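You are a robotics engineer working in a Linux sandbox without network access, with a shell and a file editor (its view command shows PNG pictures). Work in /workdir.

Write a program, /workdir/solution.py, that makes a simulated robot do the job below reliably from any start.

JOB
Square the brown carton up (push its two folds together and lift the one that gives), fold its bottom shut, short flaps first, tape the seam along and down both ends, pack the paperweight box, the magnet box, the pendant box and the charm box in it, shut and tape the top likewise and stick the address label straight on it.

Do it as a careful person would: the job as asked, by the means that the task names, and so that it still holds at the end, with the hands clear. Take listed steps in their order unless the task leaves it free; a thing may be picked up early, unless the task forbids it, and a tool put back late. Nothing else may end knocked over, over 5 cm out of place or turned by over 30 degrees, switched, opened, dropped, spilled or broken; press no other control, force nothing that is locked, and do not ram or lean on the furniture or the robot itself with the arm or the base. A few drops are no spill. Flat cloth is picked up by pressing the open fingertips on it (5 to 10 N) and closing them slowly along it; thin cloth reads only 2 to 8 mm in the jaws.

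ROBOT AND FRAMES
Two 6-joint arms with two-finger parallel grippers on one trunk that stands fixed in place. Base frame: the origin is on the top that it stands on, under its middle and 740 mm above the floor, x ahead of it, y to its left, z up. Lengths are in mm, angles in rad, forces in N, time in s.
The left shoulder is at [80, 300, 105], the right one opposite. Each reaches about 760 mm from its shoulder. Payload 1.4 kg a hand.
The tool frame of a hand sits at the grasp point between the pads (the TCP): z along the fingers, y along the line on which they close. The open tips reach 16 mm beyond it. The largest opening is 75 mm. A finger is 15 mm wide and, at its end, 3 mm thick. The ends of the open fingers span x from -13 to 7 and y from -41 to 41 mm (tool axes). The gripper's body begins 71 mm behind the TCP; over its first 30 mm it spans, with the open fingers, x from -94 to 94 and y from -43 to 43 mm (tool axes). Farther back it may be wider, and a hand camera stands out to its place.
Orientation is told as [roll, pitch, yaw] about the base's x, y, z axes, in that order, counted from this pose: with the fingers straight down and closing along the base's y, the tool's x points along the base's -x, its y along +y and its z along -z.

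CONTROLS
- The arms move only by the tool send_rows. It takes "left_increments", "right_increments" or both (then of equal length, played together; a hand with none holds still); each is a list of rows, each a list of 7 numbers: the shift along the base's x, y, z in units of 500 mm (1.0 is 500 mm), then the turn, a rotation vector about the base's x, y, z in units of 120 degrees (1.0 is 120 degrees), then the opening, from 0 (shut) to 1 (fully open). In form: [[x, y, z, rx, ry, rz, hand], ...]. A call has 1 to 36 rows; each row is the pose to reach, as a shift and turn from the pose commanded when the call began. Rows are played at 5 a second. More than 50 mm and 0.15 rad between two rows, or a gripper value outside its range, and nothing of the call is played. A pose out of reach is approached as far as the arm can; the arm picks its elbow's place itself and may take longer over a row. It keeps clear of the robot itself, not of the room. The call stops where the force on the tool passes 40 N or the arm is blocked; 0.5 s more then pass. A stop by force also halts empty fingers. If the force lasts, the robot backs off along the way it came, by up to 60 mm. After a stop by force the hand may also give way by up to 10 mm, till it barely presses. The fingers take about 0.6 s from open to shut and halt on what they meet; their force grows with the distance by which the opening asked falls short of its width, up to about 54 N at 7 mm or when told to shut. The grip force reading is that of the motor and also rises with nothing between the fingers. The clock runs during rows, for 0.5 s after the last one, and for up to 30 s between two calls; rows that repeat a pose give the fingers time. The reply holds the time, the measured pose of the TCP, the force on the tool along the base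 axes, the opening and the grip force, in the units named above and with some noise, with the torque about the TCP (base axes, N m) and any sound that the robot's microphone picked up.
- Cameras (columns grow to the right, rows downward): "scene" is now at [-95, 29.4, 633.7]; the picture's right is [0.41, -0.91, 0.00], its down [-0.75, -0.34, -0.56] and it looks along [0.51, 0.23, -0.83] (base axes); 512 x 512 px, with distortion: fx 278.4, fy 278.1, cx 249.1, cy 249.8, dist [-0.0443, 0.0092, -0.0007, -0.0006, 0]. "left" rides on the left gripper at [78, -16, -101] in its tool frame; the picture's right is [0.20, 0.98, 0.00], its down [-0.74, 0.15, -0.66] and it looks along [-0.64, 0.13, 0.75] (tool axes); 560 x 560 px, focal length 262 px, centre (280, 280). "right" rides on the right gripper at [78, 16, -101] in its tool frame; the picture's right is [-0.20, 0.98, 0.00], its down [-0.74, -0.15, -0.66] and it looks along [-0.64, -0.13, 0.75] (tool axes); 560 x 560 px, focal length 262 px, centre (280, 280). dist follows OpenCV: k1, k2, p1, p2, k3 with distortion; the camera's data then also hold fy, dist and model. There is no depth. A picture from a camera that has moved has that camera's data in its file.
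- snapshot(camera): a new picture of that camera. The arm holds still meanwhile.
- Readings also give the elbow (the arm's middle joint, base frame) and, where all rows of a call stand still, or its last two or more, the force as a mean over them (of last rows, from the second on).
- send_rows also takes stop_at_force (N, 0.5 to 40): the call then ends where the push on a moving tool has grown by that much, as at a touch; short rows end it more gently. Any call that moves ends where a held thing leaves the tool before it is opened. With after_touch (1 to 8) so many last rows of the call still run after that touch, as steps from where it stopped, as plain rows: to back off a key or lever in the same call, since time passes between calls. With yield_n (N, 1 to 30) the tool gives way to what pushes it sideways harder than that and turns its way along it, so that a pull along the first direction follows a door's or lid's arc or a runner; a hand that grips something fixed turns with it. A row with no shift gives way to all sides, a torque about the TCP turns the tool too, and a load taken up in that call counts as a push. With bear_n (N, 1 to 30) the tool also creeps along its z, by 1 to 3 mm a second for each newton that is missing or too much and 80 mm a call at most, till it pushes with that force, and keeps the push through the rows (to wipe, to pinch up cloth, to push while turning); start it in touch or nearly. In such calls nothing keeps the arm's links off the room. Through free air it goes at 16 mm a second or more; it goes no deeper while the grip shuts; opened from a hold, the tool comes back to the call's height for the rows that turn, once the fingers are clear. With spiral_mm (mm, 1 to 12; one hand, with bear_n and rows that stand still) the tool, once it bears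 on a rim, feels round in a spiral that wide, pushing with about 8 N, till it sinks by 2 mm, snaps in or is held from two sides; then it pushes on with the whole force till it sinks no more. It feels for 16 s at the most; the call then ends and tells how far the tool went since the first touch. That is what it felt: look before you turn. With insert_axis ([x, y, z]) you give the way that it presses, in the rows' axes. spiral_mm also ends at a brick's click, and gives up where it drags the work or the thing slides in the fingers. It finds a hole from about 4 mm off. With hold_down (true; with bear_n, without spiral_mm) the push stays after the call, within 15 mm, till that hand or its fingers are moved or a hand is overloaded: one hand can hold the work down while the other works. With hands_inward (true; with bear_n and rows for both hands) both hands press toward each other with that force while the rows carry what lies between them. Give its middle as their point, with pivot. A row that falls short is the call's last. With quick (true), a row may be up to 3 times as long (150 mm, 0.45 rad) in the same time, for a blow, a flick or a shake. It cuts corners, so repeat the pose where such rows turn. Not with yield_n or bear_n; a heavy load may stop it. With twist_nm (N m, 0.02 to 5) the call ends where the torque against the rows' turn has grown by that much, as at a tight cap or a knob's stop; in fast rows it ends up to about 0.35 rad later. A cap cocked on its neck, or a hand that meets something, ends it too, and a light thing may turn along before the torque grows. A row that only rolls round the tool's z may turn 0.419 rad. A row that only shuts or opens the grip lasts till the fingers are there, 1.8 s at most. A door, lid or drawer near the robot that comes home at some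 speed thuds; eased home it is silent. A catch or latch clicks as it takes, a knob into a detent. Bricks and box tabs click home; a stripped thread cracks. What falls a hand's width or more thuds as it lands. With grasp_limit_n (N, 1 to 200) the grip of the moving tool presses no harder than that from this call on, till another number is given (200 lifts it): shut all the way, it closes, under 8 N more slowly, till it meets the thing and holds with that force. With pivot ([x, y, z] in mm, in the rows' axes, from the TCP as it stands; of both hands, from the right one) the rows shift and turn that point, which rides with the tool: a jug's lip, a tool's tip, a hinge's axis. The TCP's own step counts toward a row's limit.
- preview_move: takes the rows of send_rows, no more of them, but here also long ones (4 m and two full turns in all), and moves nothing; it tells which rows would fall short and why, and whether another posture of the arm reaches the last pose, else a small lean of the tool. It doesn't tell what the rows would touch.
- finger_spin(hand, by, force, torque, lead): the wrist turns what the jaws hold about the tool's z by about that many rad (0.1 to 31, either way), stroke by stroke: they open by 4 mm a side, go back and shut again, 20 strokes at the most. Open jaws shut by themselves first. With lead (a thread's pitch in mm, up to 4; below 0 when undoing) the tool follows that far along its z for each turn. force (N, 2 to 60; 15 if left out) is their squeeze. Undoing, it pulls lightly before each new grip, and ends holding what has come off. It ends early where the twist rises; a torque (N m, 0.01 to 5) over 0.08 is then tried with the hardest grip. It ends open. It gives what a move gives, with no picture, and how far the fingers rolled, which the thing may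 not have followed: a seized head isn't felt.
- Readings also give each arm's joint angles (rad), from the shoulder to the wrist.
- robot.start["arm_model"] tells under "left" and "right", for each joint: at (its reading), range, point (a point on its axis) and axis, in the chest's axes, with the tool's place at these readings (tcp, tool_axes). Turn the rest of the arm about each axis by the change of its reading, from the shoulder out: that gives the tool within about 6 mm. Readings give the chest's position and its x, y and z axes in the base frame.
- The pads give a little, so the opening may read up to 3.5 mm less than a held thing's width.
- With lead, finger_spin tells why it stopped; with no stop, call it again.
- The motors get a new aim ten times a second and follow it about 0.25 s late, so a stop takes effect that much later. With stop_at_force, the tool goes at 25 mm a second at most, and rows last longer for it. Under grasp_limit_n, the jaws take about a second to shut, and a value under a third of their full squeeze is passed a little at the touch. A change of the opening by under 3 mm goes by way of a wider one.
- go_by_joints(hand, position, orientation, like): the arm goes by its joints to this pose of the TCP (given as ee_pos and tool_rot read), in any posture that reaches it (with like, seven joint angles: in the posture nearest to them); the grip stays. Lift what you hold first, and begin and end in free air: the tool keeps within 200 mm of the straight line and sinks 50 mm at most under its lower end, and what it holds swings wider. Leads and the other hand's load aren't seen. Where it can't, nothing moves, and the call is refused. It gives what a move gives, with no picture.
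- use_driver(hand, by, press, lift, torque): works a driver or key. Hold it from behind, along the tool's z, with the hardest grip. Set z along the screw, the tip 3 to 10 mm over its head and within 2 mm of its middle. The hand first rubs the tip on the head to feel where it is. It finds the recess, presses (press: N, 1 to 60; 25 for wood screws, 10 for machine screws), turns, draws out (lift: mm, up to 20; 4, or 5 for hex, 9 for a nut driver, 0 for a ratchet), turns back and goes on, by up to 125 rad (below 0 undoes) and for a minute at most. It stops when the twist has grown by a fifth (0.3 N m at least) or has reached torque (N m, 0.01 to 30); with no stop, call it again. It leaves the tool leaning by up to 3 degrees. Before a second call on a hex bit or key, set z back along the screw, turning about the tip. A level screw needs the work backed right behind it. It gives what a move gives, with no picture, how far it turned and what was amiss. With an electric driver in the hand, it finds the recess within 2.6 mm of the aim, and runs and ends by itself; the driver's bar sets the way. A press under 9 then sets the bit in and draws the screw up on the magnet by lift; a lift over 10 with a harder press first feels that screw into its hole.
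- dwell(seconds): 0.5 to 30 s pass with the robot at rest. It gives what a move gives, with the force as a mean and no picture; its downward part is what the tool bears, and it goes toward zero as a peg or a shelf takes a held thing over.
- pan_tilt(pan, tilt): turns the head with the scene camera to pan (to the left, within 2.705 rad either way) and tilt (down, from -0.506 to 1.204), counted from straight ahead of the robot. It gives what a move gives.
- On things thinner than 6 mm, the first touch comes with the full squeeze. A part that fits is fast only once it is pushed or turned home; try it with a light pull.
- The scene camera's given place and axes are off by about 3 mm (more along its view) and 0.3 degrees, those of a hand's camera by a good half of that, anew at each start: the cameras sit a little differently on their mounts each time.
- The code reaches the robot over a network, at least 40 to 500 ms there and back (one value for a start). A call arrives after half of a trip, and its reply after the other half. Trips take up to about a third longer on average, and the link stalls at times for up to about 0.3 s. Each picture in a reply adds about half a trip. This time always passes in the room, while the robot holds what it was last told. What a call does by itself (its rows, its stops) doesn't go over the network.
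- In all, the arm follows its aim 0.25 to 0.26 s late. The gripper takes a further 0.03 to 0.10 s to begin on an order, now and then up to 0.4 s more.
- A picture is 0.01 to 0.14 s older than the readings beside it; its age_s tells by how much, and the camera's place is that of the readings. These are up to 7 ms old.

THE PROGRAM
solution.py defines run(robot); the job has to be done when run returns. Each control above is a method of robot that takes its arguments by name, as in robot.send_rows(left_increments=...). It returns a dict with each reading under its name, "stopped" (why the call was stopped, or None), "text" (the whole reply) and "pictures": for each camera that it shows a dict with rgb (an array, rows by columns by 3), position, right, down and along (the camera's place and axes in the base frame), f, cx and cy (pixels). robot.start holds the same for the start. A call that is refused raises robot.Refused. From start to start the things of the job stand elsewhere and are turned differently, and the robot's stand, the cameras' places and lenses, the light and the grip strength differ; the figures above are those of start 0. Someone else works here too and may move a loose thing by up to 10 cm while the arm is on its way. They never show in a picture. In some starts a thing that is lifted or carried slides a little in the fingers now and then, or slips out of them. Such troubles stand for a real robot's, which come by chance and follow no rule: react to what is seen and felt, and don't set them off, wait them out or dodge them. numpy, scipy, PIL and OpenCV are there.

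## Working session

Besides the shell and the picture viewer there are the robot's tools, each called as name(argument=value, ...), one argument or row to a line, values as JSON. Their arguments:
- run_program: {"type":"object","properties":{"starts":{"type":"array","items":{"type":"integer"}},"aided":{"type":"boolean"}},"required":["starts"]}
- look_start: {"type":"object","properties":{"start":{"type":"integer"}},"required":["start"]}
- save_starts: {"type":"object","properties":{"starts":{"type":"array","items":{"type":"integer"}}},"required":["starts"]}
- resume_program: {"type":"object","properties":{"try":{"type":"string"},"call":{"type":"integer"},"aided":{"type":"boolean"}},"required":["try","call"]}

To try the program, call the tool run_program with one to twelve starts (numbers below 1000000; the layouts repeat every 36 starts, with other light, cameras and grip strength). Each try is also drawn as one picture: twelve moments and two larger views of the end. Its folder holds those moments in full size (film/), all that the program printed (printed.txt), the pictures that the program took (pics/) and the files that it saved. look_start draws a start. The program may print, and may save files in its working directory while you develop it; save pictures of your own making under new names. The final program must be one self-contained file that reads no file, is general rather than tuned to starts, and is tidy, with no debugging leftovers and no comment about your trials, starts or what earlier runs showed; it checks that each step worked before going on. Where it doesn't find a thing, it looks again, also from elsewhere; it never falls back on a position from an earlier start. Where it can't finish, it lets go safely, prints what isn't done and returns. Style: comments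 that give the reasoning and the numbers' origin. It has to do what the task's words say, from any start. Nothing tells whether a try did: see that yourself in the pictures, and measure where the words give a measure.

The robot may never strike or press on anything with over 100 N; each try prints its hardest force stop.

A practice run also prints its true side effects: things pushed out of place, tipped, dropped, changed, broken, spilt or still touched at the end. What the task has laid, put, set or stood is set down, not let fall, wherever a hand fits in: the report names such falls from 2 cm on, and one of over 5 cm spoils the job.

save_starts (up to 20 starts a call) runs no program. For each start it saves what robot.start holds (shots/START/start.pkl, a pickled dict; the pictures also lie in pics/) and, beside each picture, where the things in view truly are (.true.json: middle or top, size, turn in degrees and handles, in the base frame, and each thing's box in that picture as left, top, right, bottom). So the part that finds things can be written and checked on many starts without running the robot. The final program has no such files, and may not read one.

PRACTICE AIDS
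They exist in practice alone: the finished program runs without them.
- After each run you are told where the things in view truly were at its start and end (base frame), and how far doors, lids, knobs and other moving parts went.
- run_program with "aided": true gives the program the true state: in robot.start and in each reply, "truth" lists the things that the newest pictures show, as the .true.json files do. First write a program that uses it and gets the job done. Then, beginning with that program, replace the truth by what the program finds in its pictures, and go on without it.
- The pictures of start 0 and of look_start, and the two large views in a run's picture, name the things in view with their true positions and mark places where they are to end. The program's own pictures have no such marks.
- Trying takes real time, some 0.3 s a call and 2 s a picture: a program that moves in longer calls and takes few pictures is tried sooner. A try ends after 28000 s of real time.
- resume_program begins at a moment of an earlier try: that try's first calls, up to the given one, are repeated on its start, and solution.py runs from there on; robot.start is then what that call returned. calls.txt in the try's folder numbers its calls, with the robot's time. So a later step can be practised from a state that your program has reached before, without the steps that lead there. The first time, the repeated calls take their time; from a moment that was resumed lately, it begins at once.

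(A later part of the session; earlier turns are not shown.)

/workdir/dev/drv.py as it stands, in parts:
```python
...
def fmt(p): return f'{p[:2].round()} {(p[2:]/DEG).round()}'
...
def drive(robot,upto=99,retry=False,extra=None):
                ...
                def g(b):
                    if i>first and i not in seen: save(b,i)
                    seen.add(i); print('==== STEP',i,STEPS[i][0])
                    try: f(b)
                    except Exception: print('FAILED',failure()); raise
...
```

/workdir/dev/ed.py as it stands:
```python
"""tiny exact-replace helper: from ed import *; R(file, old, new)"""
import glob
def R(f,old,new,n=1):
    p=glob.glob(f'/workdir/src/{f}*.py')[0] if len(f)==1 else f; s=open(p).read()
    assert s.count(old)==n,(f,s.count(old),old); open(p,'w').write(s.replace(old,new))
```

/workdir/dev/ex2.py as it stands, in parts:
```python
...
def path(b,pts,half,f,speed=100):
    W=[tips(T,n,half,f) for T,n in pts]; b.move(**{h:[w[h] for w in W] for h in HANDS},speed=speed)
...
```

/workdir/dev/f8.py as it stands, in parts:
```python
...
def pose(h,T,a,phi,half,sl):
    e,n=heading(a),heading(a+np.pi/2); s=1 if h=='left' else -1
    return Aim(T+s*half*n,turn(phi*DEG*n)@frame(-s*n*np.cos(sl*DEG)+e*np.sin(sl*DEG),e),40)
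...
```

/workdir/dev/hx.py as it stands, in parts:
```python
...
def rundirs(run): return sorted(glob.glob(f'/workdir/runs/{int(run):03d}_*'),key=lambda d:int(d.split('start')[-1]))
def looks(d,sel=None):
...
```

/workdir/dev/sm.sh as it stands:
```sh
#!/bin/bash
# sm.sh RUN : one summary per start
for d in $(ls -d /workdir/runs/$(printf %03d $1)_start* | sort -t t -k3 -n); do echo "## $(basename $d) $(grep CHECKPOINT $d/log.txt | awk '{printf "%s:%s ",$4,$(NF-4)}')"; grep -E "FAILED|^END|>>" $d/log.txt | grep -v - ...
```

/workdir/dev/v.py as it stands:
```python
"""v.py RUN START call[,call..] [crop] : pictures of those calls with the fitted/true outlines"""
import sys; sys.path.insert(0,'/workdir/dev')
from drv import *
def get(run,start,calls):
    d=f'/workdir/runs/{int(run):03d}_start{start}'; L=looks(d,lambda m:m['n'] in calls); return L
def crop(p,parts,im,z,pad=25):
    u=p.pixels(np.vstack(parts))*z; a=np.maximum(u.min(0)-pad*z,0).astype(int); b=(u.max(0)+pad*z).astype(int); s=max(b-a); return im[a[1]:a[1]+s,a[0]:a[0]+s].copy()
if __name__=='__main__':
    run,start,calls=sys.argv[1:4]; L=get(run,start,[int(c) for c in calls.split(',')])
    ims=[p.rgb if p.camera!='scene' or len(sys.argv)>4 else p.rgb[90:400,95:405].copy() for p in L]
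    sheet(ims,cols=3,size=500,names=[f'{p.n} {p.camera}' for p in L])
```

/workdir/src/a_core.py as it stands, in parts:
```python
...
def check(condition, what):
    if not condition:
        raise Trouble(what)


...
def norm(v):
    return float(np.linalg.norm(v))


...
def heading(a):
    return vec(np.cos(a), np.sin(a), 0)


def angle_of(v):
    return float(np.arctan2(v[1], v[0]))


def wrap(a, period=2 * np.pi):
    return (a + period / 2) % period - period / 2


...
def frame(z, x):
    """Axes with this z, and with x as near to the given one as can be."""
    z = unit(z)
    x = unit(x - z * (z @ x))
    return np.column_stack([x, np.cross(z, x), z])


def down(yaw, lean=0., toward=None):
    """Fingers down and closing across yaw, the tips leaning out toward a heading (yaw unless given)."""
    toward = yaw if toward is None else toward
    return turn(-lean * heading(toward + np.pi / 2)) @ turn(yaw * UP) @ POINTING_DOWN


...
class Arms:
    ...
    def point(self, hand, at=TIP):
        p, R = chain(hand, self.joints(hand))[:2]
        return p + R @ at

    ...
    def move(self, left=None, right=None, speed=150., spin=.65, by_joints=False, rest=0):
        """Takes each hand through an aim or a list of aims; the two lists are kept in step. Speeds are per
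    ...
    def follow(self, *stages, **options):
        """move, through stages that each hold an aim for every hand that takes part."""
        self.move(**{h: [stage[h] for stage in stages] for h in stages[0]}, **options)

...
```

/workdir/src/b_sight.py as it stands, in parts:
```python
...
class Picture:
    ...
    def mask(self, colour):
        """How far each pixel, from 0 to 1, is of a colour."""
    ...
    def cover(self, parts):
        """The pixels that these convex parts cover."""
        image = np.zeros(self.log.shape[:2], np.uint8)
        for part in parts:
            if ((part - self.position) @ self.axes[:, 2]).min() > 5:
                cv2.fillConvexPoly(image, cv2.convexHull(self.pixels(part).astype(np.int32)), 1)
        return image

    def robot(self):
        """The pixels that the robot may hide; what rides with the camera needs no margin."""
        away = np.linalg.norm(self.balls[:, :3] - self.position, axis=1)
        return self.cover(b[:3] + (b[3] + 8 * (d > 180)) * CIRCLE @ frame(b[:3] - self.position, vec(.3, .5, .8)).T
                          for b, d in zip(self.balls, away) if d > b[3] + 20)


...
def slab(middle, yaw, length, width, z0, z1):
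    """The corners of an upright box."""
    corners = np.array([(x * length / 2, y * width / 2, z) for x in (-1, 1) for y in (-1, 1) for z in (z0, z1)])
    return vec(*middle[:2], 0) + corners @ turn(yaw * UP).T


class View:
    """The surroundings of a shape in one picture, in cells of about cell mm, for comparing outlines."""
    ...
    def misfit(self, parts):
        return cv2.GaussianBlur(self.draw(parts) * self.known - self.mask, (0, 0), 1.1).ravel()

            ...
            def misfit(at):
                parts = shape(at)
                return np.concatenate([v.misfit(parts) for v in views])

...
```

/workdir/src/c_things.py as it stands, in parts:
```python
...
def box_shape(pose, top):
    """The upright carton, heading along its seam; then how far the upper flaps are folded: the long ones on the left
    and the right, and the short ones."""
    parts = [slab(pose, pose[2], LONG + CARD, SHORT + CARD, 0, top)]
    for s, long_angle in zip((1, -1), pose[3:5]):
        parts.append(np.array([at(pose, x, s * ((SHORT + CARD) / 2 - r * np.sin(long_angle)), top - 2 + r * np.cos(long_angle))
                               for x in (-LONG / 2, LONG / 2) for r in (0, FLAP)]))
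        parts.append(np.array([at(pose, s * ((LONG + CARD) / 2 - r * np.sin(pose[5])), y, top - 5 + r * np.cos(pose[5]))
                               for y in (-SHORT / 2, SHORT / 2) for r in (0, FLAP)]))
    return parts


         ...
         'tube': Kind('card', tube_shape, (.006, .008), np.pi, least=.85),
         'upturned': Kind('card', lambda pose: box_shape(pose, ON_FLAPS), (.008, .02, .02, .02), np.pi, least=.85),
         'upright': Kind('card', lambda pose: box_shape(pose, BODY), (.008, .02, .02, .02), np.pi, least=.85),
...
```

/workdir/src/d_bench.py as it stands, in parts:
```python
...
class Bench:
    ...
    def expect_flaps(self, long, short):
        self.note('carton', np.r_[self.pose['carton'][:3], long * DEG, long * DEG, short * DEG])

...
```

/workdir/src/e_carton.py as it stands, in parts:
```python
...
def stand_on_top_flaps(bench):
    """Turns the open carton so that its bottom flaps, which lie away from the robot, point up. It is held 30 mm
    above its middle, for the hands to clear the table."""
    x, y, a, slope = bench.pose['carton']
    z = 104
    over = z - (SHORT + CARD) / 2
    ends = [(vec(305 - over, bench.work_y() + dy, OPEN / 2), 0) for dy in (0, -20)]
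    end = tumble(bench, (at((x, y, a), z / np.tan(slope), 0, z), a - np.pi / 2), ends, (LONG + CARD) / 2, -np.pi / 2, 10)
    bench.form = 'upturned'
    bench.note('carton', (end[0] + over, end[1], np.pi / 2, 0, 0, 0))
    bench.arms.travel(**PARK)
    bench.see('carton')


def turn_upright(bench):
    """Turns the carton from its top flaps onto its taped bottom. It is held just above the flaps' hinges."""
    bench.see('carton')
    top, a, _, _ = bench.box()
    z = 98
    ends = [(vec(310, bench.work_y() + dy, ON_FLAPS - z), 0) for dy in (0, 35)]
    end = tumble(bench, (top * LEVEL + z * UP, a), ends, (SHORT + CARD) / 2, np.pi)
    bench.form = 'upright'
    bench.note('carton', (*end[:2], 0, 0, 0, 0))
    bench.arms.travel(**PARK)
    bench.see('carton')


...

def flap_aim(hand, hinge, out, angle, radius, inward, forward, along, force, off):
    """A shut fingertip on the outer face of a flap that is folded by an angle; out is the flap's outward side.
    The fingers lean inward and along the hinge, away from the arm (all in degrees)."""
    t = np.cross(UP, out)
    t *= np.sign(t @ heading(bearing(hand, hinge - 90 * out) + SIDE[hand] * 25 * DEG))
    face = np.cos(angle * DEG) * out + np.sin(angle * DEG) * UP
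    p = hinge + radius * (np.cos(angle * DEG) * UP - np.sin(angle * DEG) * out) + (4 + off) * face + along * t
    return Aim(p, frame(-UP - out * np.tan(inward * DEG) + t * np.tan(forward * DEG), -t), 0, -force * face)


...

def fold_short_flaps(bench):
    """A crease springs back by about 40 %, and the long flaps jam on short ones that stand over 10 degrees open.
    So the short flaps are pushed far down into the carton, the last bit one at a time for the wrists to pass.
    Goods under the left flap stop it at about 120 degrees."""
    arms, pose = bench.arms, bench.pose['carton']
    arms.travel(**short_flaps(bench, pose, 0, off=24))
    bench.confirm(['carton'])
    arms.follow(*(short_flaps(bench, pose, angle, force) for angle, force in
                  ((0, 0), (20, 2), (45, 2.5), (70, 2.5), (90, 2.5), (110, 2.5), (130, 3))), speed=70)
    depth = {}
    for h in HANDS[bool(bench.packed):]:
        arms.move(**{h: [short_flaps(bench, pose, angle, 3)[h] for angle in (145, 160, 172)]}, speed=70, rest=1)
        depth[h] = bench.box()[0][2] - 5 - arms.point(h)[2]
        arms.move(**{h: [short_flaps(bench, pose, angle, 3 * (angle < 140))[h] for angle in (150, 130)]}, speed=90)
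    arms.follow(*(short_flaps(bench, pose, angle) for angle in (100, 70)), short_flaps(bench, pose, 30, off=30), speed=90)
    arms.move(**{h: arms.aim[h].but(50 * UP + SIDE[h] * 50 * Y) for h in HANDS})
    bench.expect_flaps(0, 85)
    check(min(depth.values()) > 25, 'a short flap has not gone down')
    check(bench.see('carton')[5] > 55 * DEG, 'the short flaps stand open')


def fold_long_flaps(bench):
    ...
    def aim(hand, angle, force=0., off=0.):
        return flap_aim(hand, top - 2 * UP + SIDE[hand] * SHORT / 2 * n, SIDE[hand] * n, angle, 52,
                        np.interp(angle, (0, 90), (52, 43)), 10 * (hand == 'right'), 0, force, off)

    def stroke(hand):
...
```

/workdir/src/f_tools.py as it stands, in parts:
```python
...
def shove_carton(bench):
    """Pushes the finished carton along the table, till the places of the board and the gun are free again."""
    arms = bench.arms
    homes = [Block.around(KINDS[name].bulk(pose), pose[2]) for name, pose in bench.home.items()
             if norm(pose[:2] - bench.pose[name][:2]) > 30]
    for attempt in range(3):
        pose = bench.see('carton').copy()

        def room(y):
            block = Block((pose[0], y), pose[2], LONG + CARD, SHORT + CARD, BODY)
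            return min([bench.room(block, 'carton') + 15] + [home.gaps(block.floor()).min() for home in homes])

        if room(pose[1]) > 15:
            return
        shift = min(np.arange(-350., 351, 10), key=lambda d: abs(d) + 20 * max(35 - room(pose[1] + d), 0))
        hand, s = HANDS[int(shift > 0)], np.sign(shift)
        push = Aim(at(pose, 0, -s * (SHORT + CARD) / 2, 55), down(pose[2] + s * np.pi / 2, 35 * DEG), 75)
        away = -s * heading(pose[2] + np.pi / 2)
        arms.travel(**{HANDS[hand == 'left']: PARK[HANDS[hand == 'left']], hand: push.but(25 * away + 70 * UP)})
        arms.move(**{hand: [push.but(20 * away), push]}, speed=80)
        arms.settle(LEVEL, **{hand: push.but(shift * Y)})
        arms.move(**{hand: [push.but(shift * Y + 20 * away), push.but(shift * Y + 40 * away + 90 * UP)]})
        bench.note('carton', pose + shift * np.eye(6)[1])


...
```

```bash
cd /workdir; python3 - <<'E'
import sys,re; sys.path.insert(0,'/workdir/dev')
from ed import *
s=open('src/e_carton.py').read()
a=s.index('def flap_aim'); b=s.index('def fold_short_flaps')
s=s[:a]+'''def flap_aim(hinge, out, angle, radius, R, force, off):
    """A shut fingertip over the outer face of a flap that is folded by an angle in degrees; out is its outward side."""
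    face = np.cos(angle * DEG) * out + np.sin(angle * DEG) * UP
    return Aim(hinge + radius * (np.cos(angle * DEG) * UP - np.sin(angle * DEG) * out) + off * face, R, 0, -force * face)


def short_flaps(bench, pose, angles, force=0., off=0.):
    """Both hands on the short flaps, each at its angle. They push with the very tips, since the fingers' backs are
    slippery, and with the straight flanks outward, so that the grippers pass edgewise between the long flaps."""
    return {h: flap_aim(at(pose, SIDE[h] * LONG / 2, 0, bench.box()[0][2] - 5), SIDE[h] * heading(pose[2]), angle, 54,
                        down(pose[2] + np.pi * (h == 'left'), np.interp(angle, (0, 90, 130, 172), (58, 45, 33, 3)) * DEG), force, off + 6)
            for h, angle in zip(HANDS, np.broadcast_to(angles, 2))}


'''+s[b:]
open('src/e_carton.py','w').write(s)
R('e',"""        return flap_aim(hand, top - 2 * UP + SIDE[hand] * SHORT / 2 * n, SIDE[hand] * n, angle, 52,
                        np.interp(angle, (0, 90), (52, 43)), 10 * (hand == 'right'), 0, force, off)
""","""        out = SIDE[hand] * n
        along = -UP - out * np.tan(np.interp(angle, (0, 90), (56, 43)) * DEG) + .18 * (hand == 'right') * e
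        return flap_aim(top - 2 * UP + SHORT / 2 * out, out, angle, 52, frame(along, -e), force, off + 4)
""")
R('c','''    """The upright carton, heading along its seam; then how far the upper flaps are folded: the long ones on the left
    and the right, and the short ones."""
    parts = [slab(pose, pose[2], LONG + CARD, SHORT + CARD, 0, top)]
    for s, long_angle in zip((1, -1), pose[3:5]):
        parts.append(np.array([at(pose, x, s * ((SHORT + CARD) / 2 - r * np.sin(long_angle)), top - 2 + r * np.cos(long_angle))
                               for x in (-LONG / 2, LONG / 2) for r in (0, FLAP)]))
        parts.append(np.array([at(pose, s * ((LONG + CARD) / 2 - r * np.sin(pose[5])), y, top - 5 + r * np.cos(pose[5]))
                               for y in (-SHORT / 2, SHORT / 2) for r in (0, FLAP)]))
    return parts
''','''    """The upright carton, heading along its seam; then how far the upper flaps are folded (the long ones on the left
    and the right, and the short ones), and how far it is out of square."""
    parts = [slab((0, 0), 0, LONG + DIM[0], SHORT + DIM[1], DIM[2], top)]
    for s, long_angle in zip((1, -1), pose[3:5]):
        parts.append(np.array([(x, s * ((SHORT + DIM[1]) / 2 - r * np.sin(long_angle)), top - 2 + r * np.cos(long_angle))
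                               for x in (-DIM[3], DIM[3]) for r in (0, DIM[4])]))
        parts.append(np.array([(s * ((LONG + DIM[0]) / 2 - r * np.sin(pose[5])), y, top - 5 + r * np.cos(pose[5]))
                               for y in (-DIM[5], DIM[5]) for r in (0, DIM[6])]))
    return [at(pose) + part @ np.array([heading(pose[2]), heading(pose[2] + np.pi / 2 + pose[6]), UP]) for part in parts]


DIM = vec(4, 4, 0, 101, 70, 71, 70)
''')
R('c',"(.008, .02, .02, .02)","(.008, .02, .02, .02, .012)",2)
R('d',"long * DEG, long * DEG, short * DEG]","long * DEG, long * DEG, short * DEG, self.pose['carton'][6]]")
R('e',"np.pi / 2, 0, 0, 0))","np.pi / 2, 0, 0, 0, 0))")
R('e',"(*end[:2], 0, 0, 0, 0))","(*end[:2], 0, 0, 0, 0, 0))")
R('f',"np.eye(6)[1]","np.eye(7)[1]")
E
cat > dev/bx.py <<'E'
"""true pose of the standing carton in the model's terms; offline check of the fit"""
import sys; sys.path.insert(0,'/workdir/dev')
from v import *
def true_pose(T,near=np.pi/4):
    ths=[T[k]['now'] if k!='back wall' else 180-T[k]['now'] for k in('left wall','right wall','back wall') if k in T]
    if not ths: return None
    th=ths[0]*DEG; s=71.5*vec(-np.cos(th),np.sin(th),0); M=[];P=[]
    PARTS={'brown carton':('centre',-s),'back wall':('centre',s),'left wall':('centre',101.5*X),'right wall':('centre',-101.5*X)}
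    for e,z in(('top',UP),('bottom',-UP)): PARTS.update({f'front {e} flap':('pivot',-s+50*z),f'back {e} flap':('pivot',s+50*z),f'left {e} flap':('pivot',101.5*X+47*z),f'right {e} flap':('pivot',-101.5*X+47*z)})
    for k,(key,m) in PARTS.items():
        if k in T: M.append(m); P.append(T[k][key])
    if len(M)<4: return None
    M=np.array(M,float);P=np.array(P,float); R=Rotation.align_vectors(P-P.mean(0),M-M.mean(0))[0].as_matrix(); C=P.mean(0)-R@M.mean(0)
    if abs(R[2,2])<.995: return None
    a=near+wrap(angle_of(R[:,0])-near,np.pi); skew=wrap(angle_of(R@s)-a-np.pi/2,np.pi); e='top' if R[2,2]>0 else 'bottom'
    order=('back','front') if (R@s)@heading(a+np.pi/2)>0 else ('front','back'); g=lambda k:T.get(f'{k} {e} flap',{}).get('now',np.nan)*DEG
    return np.array([C[0],C[1],a,g(order[0]),g(order[1]),np.nanmean([g('left'),g('right')]),skew]),(BODY if e=='top' else ON_FLAPS),C[2]
def cases(runs):
    for r in runs:
        for d in rundirs(r):
            for p in looks(d):
                t=true_pose(p.truth)
                if t and not np.isnan(t[0][:3]).any(): yield d,p,np.nan_to_num(t[0],nan=np.pi/2),t[1],t[2]
if __name__=='__main__':
    C=[c for c in cases([82,84]) if abs(c[2][6])<.2]; print(len(C))
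    L=[(p,p.mask('card'),p.robot(),t,top) for d,p,t,top,z in C]
    V=[(View(p,m*(1-p.cover([slab((317,-290),-.3,210,210,0,50)] if 'start1/' in p.file else [])),r,box_shape(t,top),2),t,top) for p,m,r,t,top in L]
    def f(x):
        dv.DIM[:]=x; return np.concatenate([v.misfit(box_shape(t,top)) for v,t,top in V])
    x=dv.DIM.copy()
    for _ in range(6):
        r=f(x); J=np.column_stack([(f(x+d)-f(x-d))/2 for d in np.eye(7)]); x=x+np.linalg.solve(J.T@J+.5*np.eye(7),-J.T@r); print(x,(r**2).sum())
    dv.DIM[:]=x
    for d,p,t,top,z in C:
        k=KINDS['upturned']; q,ov=fit([p],'card',k.shape,t+vec(5,-5,.05,.1,.1,.1,-.05),k.steps,[slab((317,-290),-.3,210,210,0,50)] if 'start1/' in p.file else [])
        print(d[-11:],p.n,p.camera,fmt(t),'err',fmt(q-t),round(ov,2),round(z))
E
python3 dev/bx.py
```

```text
13
[-0.9  2.3  3.7 97.2 71.  69.3 73.9] 7350.1484
[-2.   0.5  3.3 96.2 71.8 67.9 76. ] 5515.648
[-2.  -0.9  2.  96.1 72.4 67.6 76.7] 5261.3535
[-2.  -2.   1.  96.  72.9 67.3 76.8] 5162.1997
[-1.9 -2.4  0.5 95.9 73.  67.2 77. ] 5120.591
[-2.  -2.6  0.3 96.  73.1 67.2 76.9] 5107.807
/082_start1 161 scene [304. -31.] [87. 90.  1. -0. -1.] err [-1. -0.] [-0.  6.  2.  1.  0.] 0.98 122
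/082_start1 165 scene [304. -32.] [87.  0.  1. -0. -1.] err [-1. -0.] [-0.  4.  2.  1.  0.] 0.98 122
/082_start1 173 scene [303. -29.] [86.  0. -1. 71. -2.] err [ 1. -1.] [ 0. -5.  3.  6.  0.] 0.98 122
/082_start1 174 left [303. -28.] [86.  0. -1. 71. -2.] err [-0.  1.] [ 1.  2. -0.  6.  2.] 0.97 122
/082_start1 175 right [303. -29.] [86.  0. -1. 71. -2.] err [-2. -1.] [ 0.  2. -2.  6. -2.] 0.98 122
082_start13 138 scene [299. -29.] [95.  0.  1.  0. -7.] err [0. 0.] [-0.  2. -1. -1.  0.] 0.99 122
082_start13 142 scene [299. -29.] [95.  0.  1.  0. -7.] err [0. 0.] [-0.  2. -1. -1.  0.] 0.99 122
084_start13 145 scene [299. -29.] [95.  0.  1.  0. -7.] err [ 0. -0.] [-0.  2. -1. -1.  0.] 0.99 122
084_start13 147 scene [299. -30.] [95.  0.  1.  7. -7.] err [0. 0.] [-0. -2. -0. -1.  1.] 0.99 122
084_start13 149 scene [299. -30.] [95.  0.  1. 15. -7.] err [ 1. -0.] [ 0. -2. -0. -1.  0.] 0.99 121
084_start13 151 scene [299. -29.] [96. -0. -0. 25. -7.] err [ 0. -0.] [-0. -1. -1.  6.  0.] 0.99 121
084_start13 153 scene [299. -29.] [95. -2. -2. 36. -7.] err [0. 0.] [-0. -1. -0.  6.  1.] 0.99 121
084_start13 155 scene [300. -29.] [95. -3. -3. 58. -5.] err [-0. -0.] [-0. -1. -1.  6.  1.] 0.99 121
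```

```bash
cd /workdir; python3 - <<'E'
import sys,re; sys.path.insert(0,'/workdir/dev')
from ed import *
R('c','''    parts = [slab((0, 0), 0, LONG + DIM[0], SHORT + DIM[1], DIM[2], top)]
    for s, long_angle in zip((1, -1), pose[3:5]):
        parts.append(np.array([(x, s * ((SHORT + DIM[1]) / 2 - r * np.sin(long_angle)), top - 2 + r * np.cos(long_angle))
                               for x in (-DIM[3], DIM[3]) for r in (0, DIM[4])]))
        parts.append(np.array([(s * ((LONG + DIM[0]) / 2 - r * np.sin(pose[5])), y, top - 5 + r * np.cos(pose[5]))
                               for y in (-DIM[5], DIM[5]) for r in (0, DIM[6])]))
''','''    parts = [slab((0, 0), 0, 201, 141, 0, top)]         # as they look: the corners are rounded, the flaps cut back
    for s, long_angle in zip((1, -1), pose[3:5]):
        parts.append(np.array([(x, s * (70.5 - r * np.sin(long_angle)), top - 2 + r * np.cos(long_angle))
                               for x in (-96, 96) for r in (0, 73)]))
        parts.append(np.array([(s * (100.5 - r * np.sin(pose[5])), y, top - 5 + r * np.cos(pose[5]))
                               for y in (-67, 67) for r in (0, 75)]))
''')
R('c','''

DIM = vec(4, 4, 0, 101, 70, 71, 70)
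''','')
R('e',"""right.but(34 * u, push=3 * u - .3 * UP)], speed=50)
    arms.move(right=right.but(p=vec(*arms.point('right')[:2], right.p[2]), push=2 * u - 3 * UP))
""","""right.but(36 * u, push=-.5 * UP)], speed=50)
    back = right.but(p=vec(*arms.point('right')[:2], right.p[2]))
    arms.move(right=[back.but(-3 * u), back.but(-2 * u, push=-5 * UP), back.but(push=2 * u - 5 * UP)])
""")
R('e',"""'right': right.but(shift, push=push - UP)}""","""'right': right.but(shift, push=push - np.interp(angle, (0, 50), (7, 1)) * UP)}""")
R('e',"""    check(abs(norm(arms.point('left') - arms.point('right')) - np.hypot(LONG, SHORT)) < 40, 'the fold has slipped away')""",
"""    check(abs(norm(arms.point('left') - arms.point('right')) - np.hypot(LONG, SHORT)) < 27, 'the fold has slipped away')""")
R('e',"""        return Aim(point - (half + 7.5 * abs(np.sin(slant))) * inward, R, 40), inward""","""        return Aim(point - (half + 7.5 * abs(np.sin(slant))) * inward, R, 50), inward""")
R('e',"(LONG + CARD) / 2, -np.pi / 2, 10)","(LONG + CARD) / 2, -np.pi / 2, 16)")
E
cat > solution.py <<'E'
import sys; sys.path.insert(0,'/workdir/dev')
from drv import *
def run(robot): drive(robot)
E
python3 dev/plan.py 1
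```

```text
1 make_room 16 10 0 [233. 264.]  
2 lay_flat_carton 45 30 3 [305. 120.]  
3 square_up 77 48 3 [305.  61.]  
tumble [('left', 195, 33, 0, -30), ('left', 195, 33, 0, -50), ('left', 210, 35, 0, -50), ('left', 210, 36, 0, -30), ('right', 150, 36, 0, -30)]
4 stand_on_top_flaps 101 59 6 [305. -30.]  
5 fold_short_flaps 125 68 6 [305. -30.] fold_short_flaps.l.fixed=2 fold_short_flaps.r.fixed=7 
6 shut 155 81 7 [295. -30.]  
7 tape 246 130 8 [295. -30.] roll_tape.r.fixed=5 
tumble [('left', 30, 134, 0, 5), ('left', 30, 141, 0, -30), ('left', 45, 438, 0, 5), ('left', 15, 2199, 0, 5), ('left', 45, 2229, 0, -30)]
8 turn_upright 277 142 9 [310.   5.]  
9 pack 406 205 11 [295. -30.]  
10 fold_short_flaps 425 212 11 [295. -30.] fold_short_flaps.r.fixed=-6 
11 shut 465 229 12 [295. -30.]  
12 tape 556 278 12 [295. -30.] roll_tape.r.fixed=5 
13 stick_label 560 279 13 [295. -30.]   !!stick_label: the left hand cannot reach [375. 736. 155.] [ 0.7  1.1  0.2  1.4 -0.9  0. ]
```

```bash
cd /workdir; python3 - <<'E'
import sys,re; sys.path.insert(0,'/workdir/dev')
from ed import *
R('e',"""(90, 2.5), (110, 2.5), (130, 3))), speed=70)
    depth = {}
    for h in HANDS[bool(bench.packed):]:
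        arms.move(**{h: [short_flaps(bench, pose, angle, 3)[h] for angle in (145, 160, 172)]}, speed=70, rest=1)
        depth[h] = bench.box()[0][2] - 5 - arms.point(h)[2]
        arms.move(**{h: [short_flaps(bench, pose, angle, 3 * (angle < 140))[h] for angle in (150, 130)]}, speed=90)
    arms.follow(*(short_flaps(bench, pose, angle) for angle in (100, 70)), short_flaps(bench, pose, 30, off=30), speed=90)
""","""(90, 3), (105, 3))), speed=70)
    depth = {}
    for h in HANDS:
        angles = (120, 135) if bench.packed and h == 'left' else (125, 145, 160, 175)
        arms.move(**{h: [short_flaps(bench, pose, angle, 3)[h] for angle in angles]}, speed=70, rest=1)
        depth[h] = bench.box()[0][2] - 5 - arms.point(h)[2] + 25 * (len(angles) == 2)
        arms.move(**{h: [short_flaps(bench, pose, angle)[h] for angle in angles[-2::-1]] + [short_flaps(bench, pose, 105, 3)[h]]}, speed=90)
    arms.follow(short_flaps(bench, pose, 70), short_flaps(bench, pose, 30, off=30), speed=90)
""")
E
UPTO=11 python3 dev/plan.py 1 13 2
```

```text
tumble [('left', 195, 33, 0, -30), ('left', 195, 33, 0, -50), ('left', 210, 35, 0, -50), ('left', 210, 36, 0, -30), ('right', 150, 36, 0, -30)]
tumble [('left', 30, 134, 0, 5), ('left', 30, 141, 0, -30), ('left', 45, 438, 0, 5), ('left', 15, 2199, 0, 5), ('left', 45, 2229, 0, -30)]
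1 [5] fold_short_flaps.l.fixed=-0 fold_short_flaps.r.fixed=5 [7] roll_tape.r.fixed=5 [10] fold_short_flaps.r.fixed=-10
tumble [('left', 210, 51, 0, -30), ('left', 210, 56, 0, -50), ('right', 195, 84, 0, -30), ('left', 165, 95, 0, -50), ('left', 150, 96, 0, -50)]
tumble [('right', 30, 73, 0, 5), ('right', 30, 76, 0, -30), ('right', 45, 103, 0, -30), ('right', 15, 484, 0, -30), ('right', 15, 594, 0, 5)]
13 [5] fold_short_flaps.l.fixed=-0 fold_short_flaps.r.fixed=5 [7] roll_tape.r.fixed=5 [10] fold_short_flaps.r.fixed=-10
tumble [('left', 195, 29, 0, -30), ('left', 195, 29, 0, -50), ('left', 210, 38, 0, -50), ('left', 210, 39, 0, -30), ('right', 135, 161, 0, -30)]
tumble [('left', 30, 134, 0, 5), ('left', 30, 141, 0, -30), ('left', 45, 438, 0, 5), ('right', 45, 2190, 0, 5), ('left', 15, 2199, 0, 5)]
2 [3] open_carton.l.gun=5 open_carton.r.magne=1 [5] fold_short_flaps.l.fixed=-0 fold_short_flaps.r.fixed=5 [7] roll_tape.r.fixed=5 [10] fold_short_flaps.r.fixed=-10
```

run_program(
  starts=[1,13,2],
  aided=true,
)

```text
start 1: the program ran to its end; ended at 167 s after 141 calls; force stops 1, the hardest at 40 N; side effects: order goods was pushed out of place; order carton right is still touched; picture: runs/085_start1/film.png
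truly, at the start (base frame, mm): paperweight box middle [243.0, -108.0, 28.0], turned -104.0 degrees; brown carton inside top [307.0, 225.0, 74.0], turned 119.0 degrees; magnet box middle [214.0, -203.0, 28.0], turned -112.0 degrees; pendant box middle [339.0, -136.0, 28.0], turned -109.0 degrees; charm box middle [310.0, -232.0, 28.0], turned -101.0 degrees; address label middle [277.0, 712.0, 75.0], turned 128.0 degrees; brown carton front bottom flap middle [344.0, 245.0, 2.0], turned to 0.0 degrees (shut 90.0, open 0.0); brown carton left bottom flap middle [355.0, 217.0, 8.0], turned to 0.0 degrees (shut 90.0, open 0.0); brown carton back bottom flap middle [277.0, 368.0, 11.0], turned to 0.0 degrees (shut 90.0, open 0.0); brown carton left wall middle [283.0, 178.0, 8.0], turned to 2.0 degrees (shut 90.0, open 0.0); goods board middle [277.0, -170.0, 4.0], turned -107.0 degrees; brown carton back wall middle [201.0, 327.0, 11.0], turned to 178.0 degrees (shut 90.0, open 0.0); brown carton left top flap middle [210.0, 138.0, 8.0], turned to 0.0 degrees (shut 90.0, open 0.0); brown carton front top flap middle [192.0, 163.0, 2.0], turned to 0.0 degrees (shut 90.0, open 0.0); red tape gun middle [254.0, 518.0, 29.0], turned -178.0 degrees; brown carton back top flap middle [125.0, 285.0, 11.0], turned to 0.0 degrees (shut 90.0, open 0.0)
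truly, at the end (base frame, mm): brown carton middle [311.0, 63.0, 2.0], turned 91.0 degrees; paperweight box middle [283.0, -227.0, 28.0], turned -104.0 degrees; brown carton inside top [355.0, 64.0, 74.0], turned 91.0 degrees; magnet box middle [254.0, -323.0, 28.0], turned -112.0 degrees; pendant box middle [379.0, -257.0, 28.0], turned -109.0 degrees; charm box middle [349.0, -352.0, 28.0], turned -101.0 degrees; address label middle [277.0, 712.0, 75.0], turned 128.0 degrees; brown carton right wall middle [309.0, 233.0, 4.0], turned to 2.0 degrees (shut 90.0, open 0.0); brown carton left wall middle [311.0, 33.0, 8.0], turned to 2.0 degrees (shut 90.0, open 0.0); brown carton left top flap middle [229.0, 32.0, 8.0], turned to 0.4 degrees (shut 90.0, open 0.0); brown carton back wall middle [309.0, 203.0, 11.0], turned to 178.0 degrees (shut 90.0, open 0.0); brown carton right top flap middle [227.0, 232.0, 4.0], turned to 0.0 degrees (shut 90.0, open 0.0); brown carton left bottom flap middle [393.0, 34.0, 8.0], turned to 0.0 degrees (shut 90.0, open 0.0); brown carton front top flap middle [224.0, 62.0, 2.0], turned to 0.0 degrees (shut 90.0, open 0.0); brown carton back top flap middle [223.0, 202.0, 11.0], turned to 0.0 degrees (shut 90.0, open 0.0); brown carton back bottom flap middle [396.0, 204.0, 10.0], turned to 0.5 degrees (shut 90.0, open 0.0)
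truly, parts that move: brown carton front bottom flap turns from 90 (shut) to 0 (open) degrees: 0 at the start, 0 to 0.1 on the way, 0.1 at the end; brown carton left bottom flap turns from 90 (shut) to 0 (open) degrees: 0 at the start, 0 to 0 on the way, 0 at the end; brown carton back bottom flap turns from 90 (shut) to 0 (open) degrees: 0 at the start, 0 to 0.6 on the way, 0.5 at the end; brown carton left wall turns from 90 (shut) to 0 (open) degrees: 2 at the start, 2 to 2 on the way, 2 at the end; brown carton back wall turns from 90 (shut) to 0 (open) degrees: 178 at the start, 178 to 178 on the way, 178 at the end; brown carton left top flap turns from 90 (shut) to 0 (open) degrees: 0 at the start, 0 to 0.5 on the way, 0.4 at the end; brown carton front top flap turns from 90 (shut) to 0 (open) degrees: 0 at the start, 0 to 0 on the way, 0 at the end; brown carton back top flap turns from 90 (shut) to 0 (open) degrees: 0 at the start, 0 to 0 on the way, 0 at the end

start 13: the program ran to its end; ended at 637 s after 360 calls; force stops 1, the hardest at 42 N; side effects: order carton is still touched; picture: runs/085_start13/film.png
truly, at the start (base frame, mm): brown carton middle [247.0, -187.0, 2.0], turned 98.0 degrees; paperweight box middle [182.0, -502.0, 28.0], turned -129.0 degrees; brown carton inside top [292.0, -181.0, 74.0], turned 98.0 degrees; magnet box middle [115.0, -576.0, 28.0], turned -137.0 degrees; pendant box middle [257.0, -568.0, 28.0], turned -134.0 degrees; charm box middle [190.0, -643.0, 28.0], turned -126.0 degrees; address label middle [277.0, 312.0, 75.0], turned 121.0 degrees; brown carton left bottom flap middle [333.0, -205.0, 8.0], turned to 0.0 degrees (shut 90.0, open 0.0); label feeder middle [254.0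, 299.0, 38.0], turned 121.0 degrees; brown carton front bottom flap middle [333.0, -175.0, 2.0], turned to 0.0 degrees (shut 90.0, open 0.0); brown carton left wall middle [252.0, -217.0, 8.0], turned to 2.0 degrees (shut 90.0, open 0.0); brown carton left top flap middle [170.0, -229.0, 8.0], turned to 0.0 degrees (shut 90.0, open 0.0); brown carton front top flap middle [162.0, -199.0, 2.0], turned to 0.0 degrees (shut 90.0, open 0.0); red tape gun middle [208.0, 115.0, 29.0], turned -175.0 degrees; brown carton back bottom flap middle [313.0, -37.0, 11.0], turned to 0.0 degrees (shut 90.0, open 0.0); brown carton back wall middle [228.0, -49.0, 11.0], turned to 178.0 degrees (shut 90.0, open 0.0)
truly, at the end (base frame, mm): brown carton middle [301.0, -108.0, 52.0], turned -172.0 degrees; paperweight box middle [306.0, -1.0, 26.0], turned -173.0 degrees; pendant box middle [345.0, -68.0, 27.0], turned 7.0 degrees; charm box middle [288.0, -81.0, 26.0], turned 98.0 degrees; address label middle [277.0, 312.0, 75.0], turned 121.0 degrees; brown carton front top flap middle [301.0, -104.0, 139.0], turned to 6.5 degrees (shut 90.0, open 0.0); brown carton back top flap middle [280.0, 34.0, 139.0], turned to 0.5 degrees (shut 90.0, open 0.0); brown carton right top flap middle [224.0, -47.0, 109.0], turned to 74.7 degrees (shut 90.0, open 0.0); brown carton left top flap middle [358.0, -27.0, 113.0], turned to 68.0 degrees (shut 90.0, open 0.0); brown carton left bottom flap middle [356.0, -28.0, 6.0], turned to 89.7 degrees (shut 90.0, open 0.0); brown carton left wall middle [391.0, -22.0, 52.0], turned to 89.5 degrees (shut 90.0, open 0.0); brown carton right wall middle [190.0, -52.0, 52.0], turned to 89.5 degrees (shut 90.0, open 0.0); brown carton back wall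 middle [279.0, 34.0, 52.0], turned to 90.5 degrees (shut 90.0, open 0.0); label feeder middle [254.0, 299.0, 38.0], turned 121.0 degrees
truly, parts that move: brown carton left bottom flap turns from 90 (shut) to 0 (open) degrees: 0 at the start, 0 to 153.9 on the way, 89.7 at the end; brown carton front bottom flap turns from 90 (shut) to 0 (open) degrees: 0 at the start, -1.4 to 90.4 on the way, 90.2 at the end; brown carton left wall turns from 90 (shut) to 0 (open) degrees: 2 at the start, 2 to 135 on the way, 89.5 at the end; brown carton left top flap turns from 90 (shut) to 0 (open) degrees: 0 at the start, 0 to 123.3 on the way, 68 at the end; brown carton front top flap turns from 90 (shut) to 0 (open) degrees: 0 at the start, 0 to 21.6 on the way, 6.5 at the end; brown carton back bottom flap turns from 90 (shut) to 0 (open) degrees: 0 at the start, -1.5 to 90.4 on the way, 90 at the end; brown carton back wall turns from 90 (shut) to 0 (open) degrees: 178 at the start, 45 to 178 on the way, 90.5 at the end; brown carton back top flap turns from 90 (shut) to 0 (open) degrees: 0 at the start, -0.9 to 1.9 on the way, 0.5 at the end

start 2: the program ran to its end; ended at 297 s after 208 calls; force stops 0; side effects: order goods was pushed out of place; order carton back bottom is still touched; order carton front bottom is still touched; order gun is still touched; picture: runs/085_start2/film.png
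truly, at the start (base frame, mm): paperweight box middle [362.0, -132.0, 28.0], turned 105.0 degrees; brown carton inside top [346.0, 175.0, 74.0], turned 94.0 degrees; magnet box middle [340.0, -35.0, 28.0], turned 97.0 degrees; pendant box middle [264.0, -154.0, 28.0], turned 100.0 degrees; charm box middle [242.0, -56.0, 28.0], turned 108.0 degrees; address label middle [319.0, 660.0, 75.0], turned 121.0 degrees; brown carton back bottom flap middle [378.0, 317.0, 11.0], turned to 0.0 degrees (shut 90.0, open 0.0); brown carton back wall middle [292.0, 312.0, 11.0], turned to 178.0 degrees (shut 90.0, open 0.0); brown carton front bottom flap middle [388.0, 178.0, 2.0], turned to 0.0 degrees (shut 90.0, open 0.0); brown carton left bottom flap middle [386.0, 147.0, 8.0], turned to 0.0 degrees (shut 90.0, open 0.0); brown carton left wall middle [303.0, 142.0, 8.0], turned to 2.0 degrees (shut 90.0, open 0.0); brown carton back top flap middle [206.0, 306.0, 11.0], turned to 0.0 degrees (shut 90.0, open 0.0); goods board middle [302.0, -94.0, 4.0], turned 102.0 degrees; brown carton front top flap middle [215.0, 166.0, 2.0], turned to 0.0 degrees (shut 90.0, open 0.0); brown carton left top flap middle [221.0, 136.0, 8.0], turned to 0.0 degrees (shut 90.0, open 0.0); red tape gun middle [224.0, 468.0, 29.0], turned -176.0 degrees
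truly, at the end (base frame, mm): brown carton middle [323.0, -111.0, 121.0], turned 20.0 degrees; paperweight box middle [382.0, -371.0, 28.0], turned 108.0 degrees; brown carton inside top [299.0, -43.0, 166.0], turned 20.0 degrees; magnet box middle [355.0, -275.0, 28.0], turned 101.0 degrees; charm box middle [259.0, -302.0, 28.0], turned 111.0 degrees; address label middle [319.0, 660.0, 75.0], turned 121.0 degrees; brown carton back bottom flap middle [291.0, -7.0, 172.0], turned to 90.3 degrees (shut 90.0, open 0.0); red tape gun middle [119.0, -108.0, 245.0], turned 38.0 degrees; brown carton front bottom flap middle [311.0, -77.0, 172.0], turned to 90.3 degrees (shut 90.0, open 0.0); brown carton back wall middle [279.0, 26.0, 121.0], turned to 92.0 degrees (shut 90.0, open 0.0); brown carton left top flap middle [206.0, -76.0, 39.0], turned to 1.2 degrees (shut 90.0, open 0.0); goods board middle [320.0, -337.0, 4.0], turned 105.0 degrees; teal t-shirt middle [-219.0, -154.0, 37.0], its own corners (two of the hem, then the upper outer ends) [[-154.0, -151.0, 5.0], [-209.0, -146.0, 6.0], [-255.0, -55.0, 5.0], [-166.0, -227.0, 5.0]], the middle of its top edge [-286.0, -142.0, 6.0], 18% lying open; cream shirt basket middle [-213.0, -140.0, 30.0], turned 90.0 degrees
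truly, parts that move: brown carton back bottom flap turns from 90 (shut) to 0 (open) degrees: 0 at the start, -0.2 to 90.3 on the way, 90.3 at the end; brown carton back wall turns from 90 (shut) to 0 (open) degrees: 178 at the start, 45 to 178 on the way, 92 at the end; brown carton front bottom flap turns from 90 (shut) to 0 (open) degrees: 0 at the start, 0 to 90.3 on the way, 90.3 at the end; brown carton left bottom flap turns from 90 (shut) to 0 (open) degrees: 0 at the start, 0 to 160.2 on the way, 90 at the end; brown carton left wall turns from 90 (shut) to 0 (open) degrees: 2 at the start, 2 to 135 on the way, 88 at the end; brown carton back top flap turns from 90 (shut) to 0 (open) degrees: 0 at the start, -0.1 to 3.3 on the way, 0.2 at the end; brown carton front top flap turns from 90 (shut) to 0 (open) degrees: 0 at the start, 0 to 1.2 on the way, 1.2 at the end; brown carton left top flap turns from 90 (shut) to 0 (open) degrees: 0 at the start, 0 to 6.7 on the way, 1.2 at the end
```

```bash
cd /workdir; dev/sm.sh 85
```

```text
## 085_start1 1:74 2:99 3:129 
  >> 136 stopped in row 6 (right hand): the force on the tool passed its limit at 40 N (the readings are from after the stop); the commanded pose is now the measured one
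FAILED square_up:166 open_carton:116 move:282 play:319 Trouble: a move ended early (stopped in row 6 (right hand): the force on the tool passed its limit at 40 N (the readings are from after the stop); the commanded pose
END [310. 134.   7.] a=-90 ez=[-100.   -1.   -0.] th=2 
## 085_start2 1:74 2:102 3:119 4:138 5:152 6:164 7:180 
  >> 204 left hand out of reach, approached as far as the arm can: row 5 (row 5: the arm would meet the other arm; short by 10.0 mm and 0.0 rad) | the right forearm leant on something, up to 5 N
FAILED tape:201 roll_tape:149 move:282 play:319 Trouble: a move ended early (left hand out of reach, approached as far as the arm can: row 5 (row 5: the arm would meet the other arm; short by 10.0 mm and 0.0 rad))
END [301. -42. 121.] a=-160 ez=[  -0.   -0. -100.] th=88 bb=90 fb=90 lb=90
## 085_start13 1:66 2:89 3:106 4:125 5:139 6:151 7:167 8:225 9:241 10:327 11:339 
  >> 356 stopped in row 11 (left hand): the force on the tool passed its limit at 42 N (the readings are from after the stop); the commanded pose is now the measured one
FAILED shut:371 fold_long_flaps:357 move:282 play:319 Trouble: a move ended early (stopped in row 11 (left hand): the force on the tool passed its limit at 42 N (the readings are from after the stop); the commanded pose 
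END [290. -37.  52.] a=8 ez=[ -0.  -0. 100.] th=90 ft=6 lb=90 lt=68 rt=75
```

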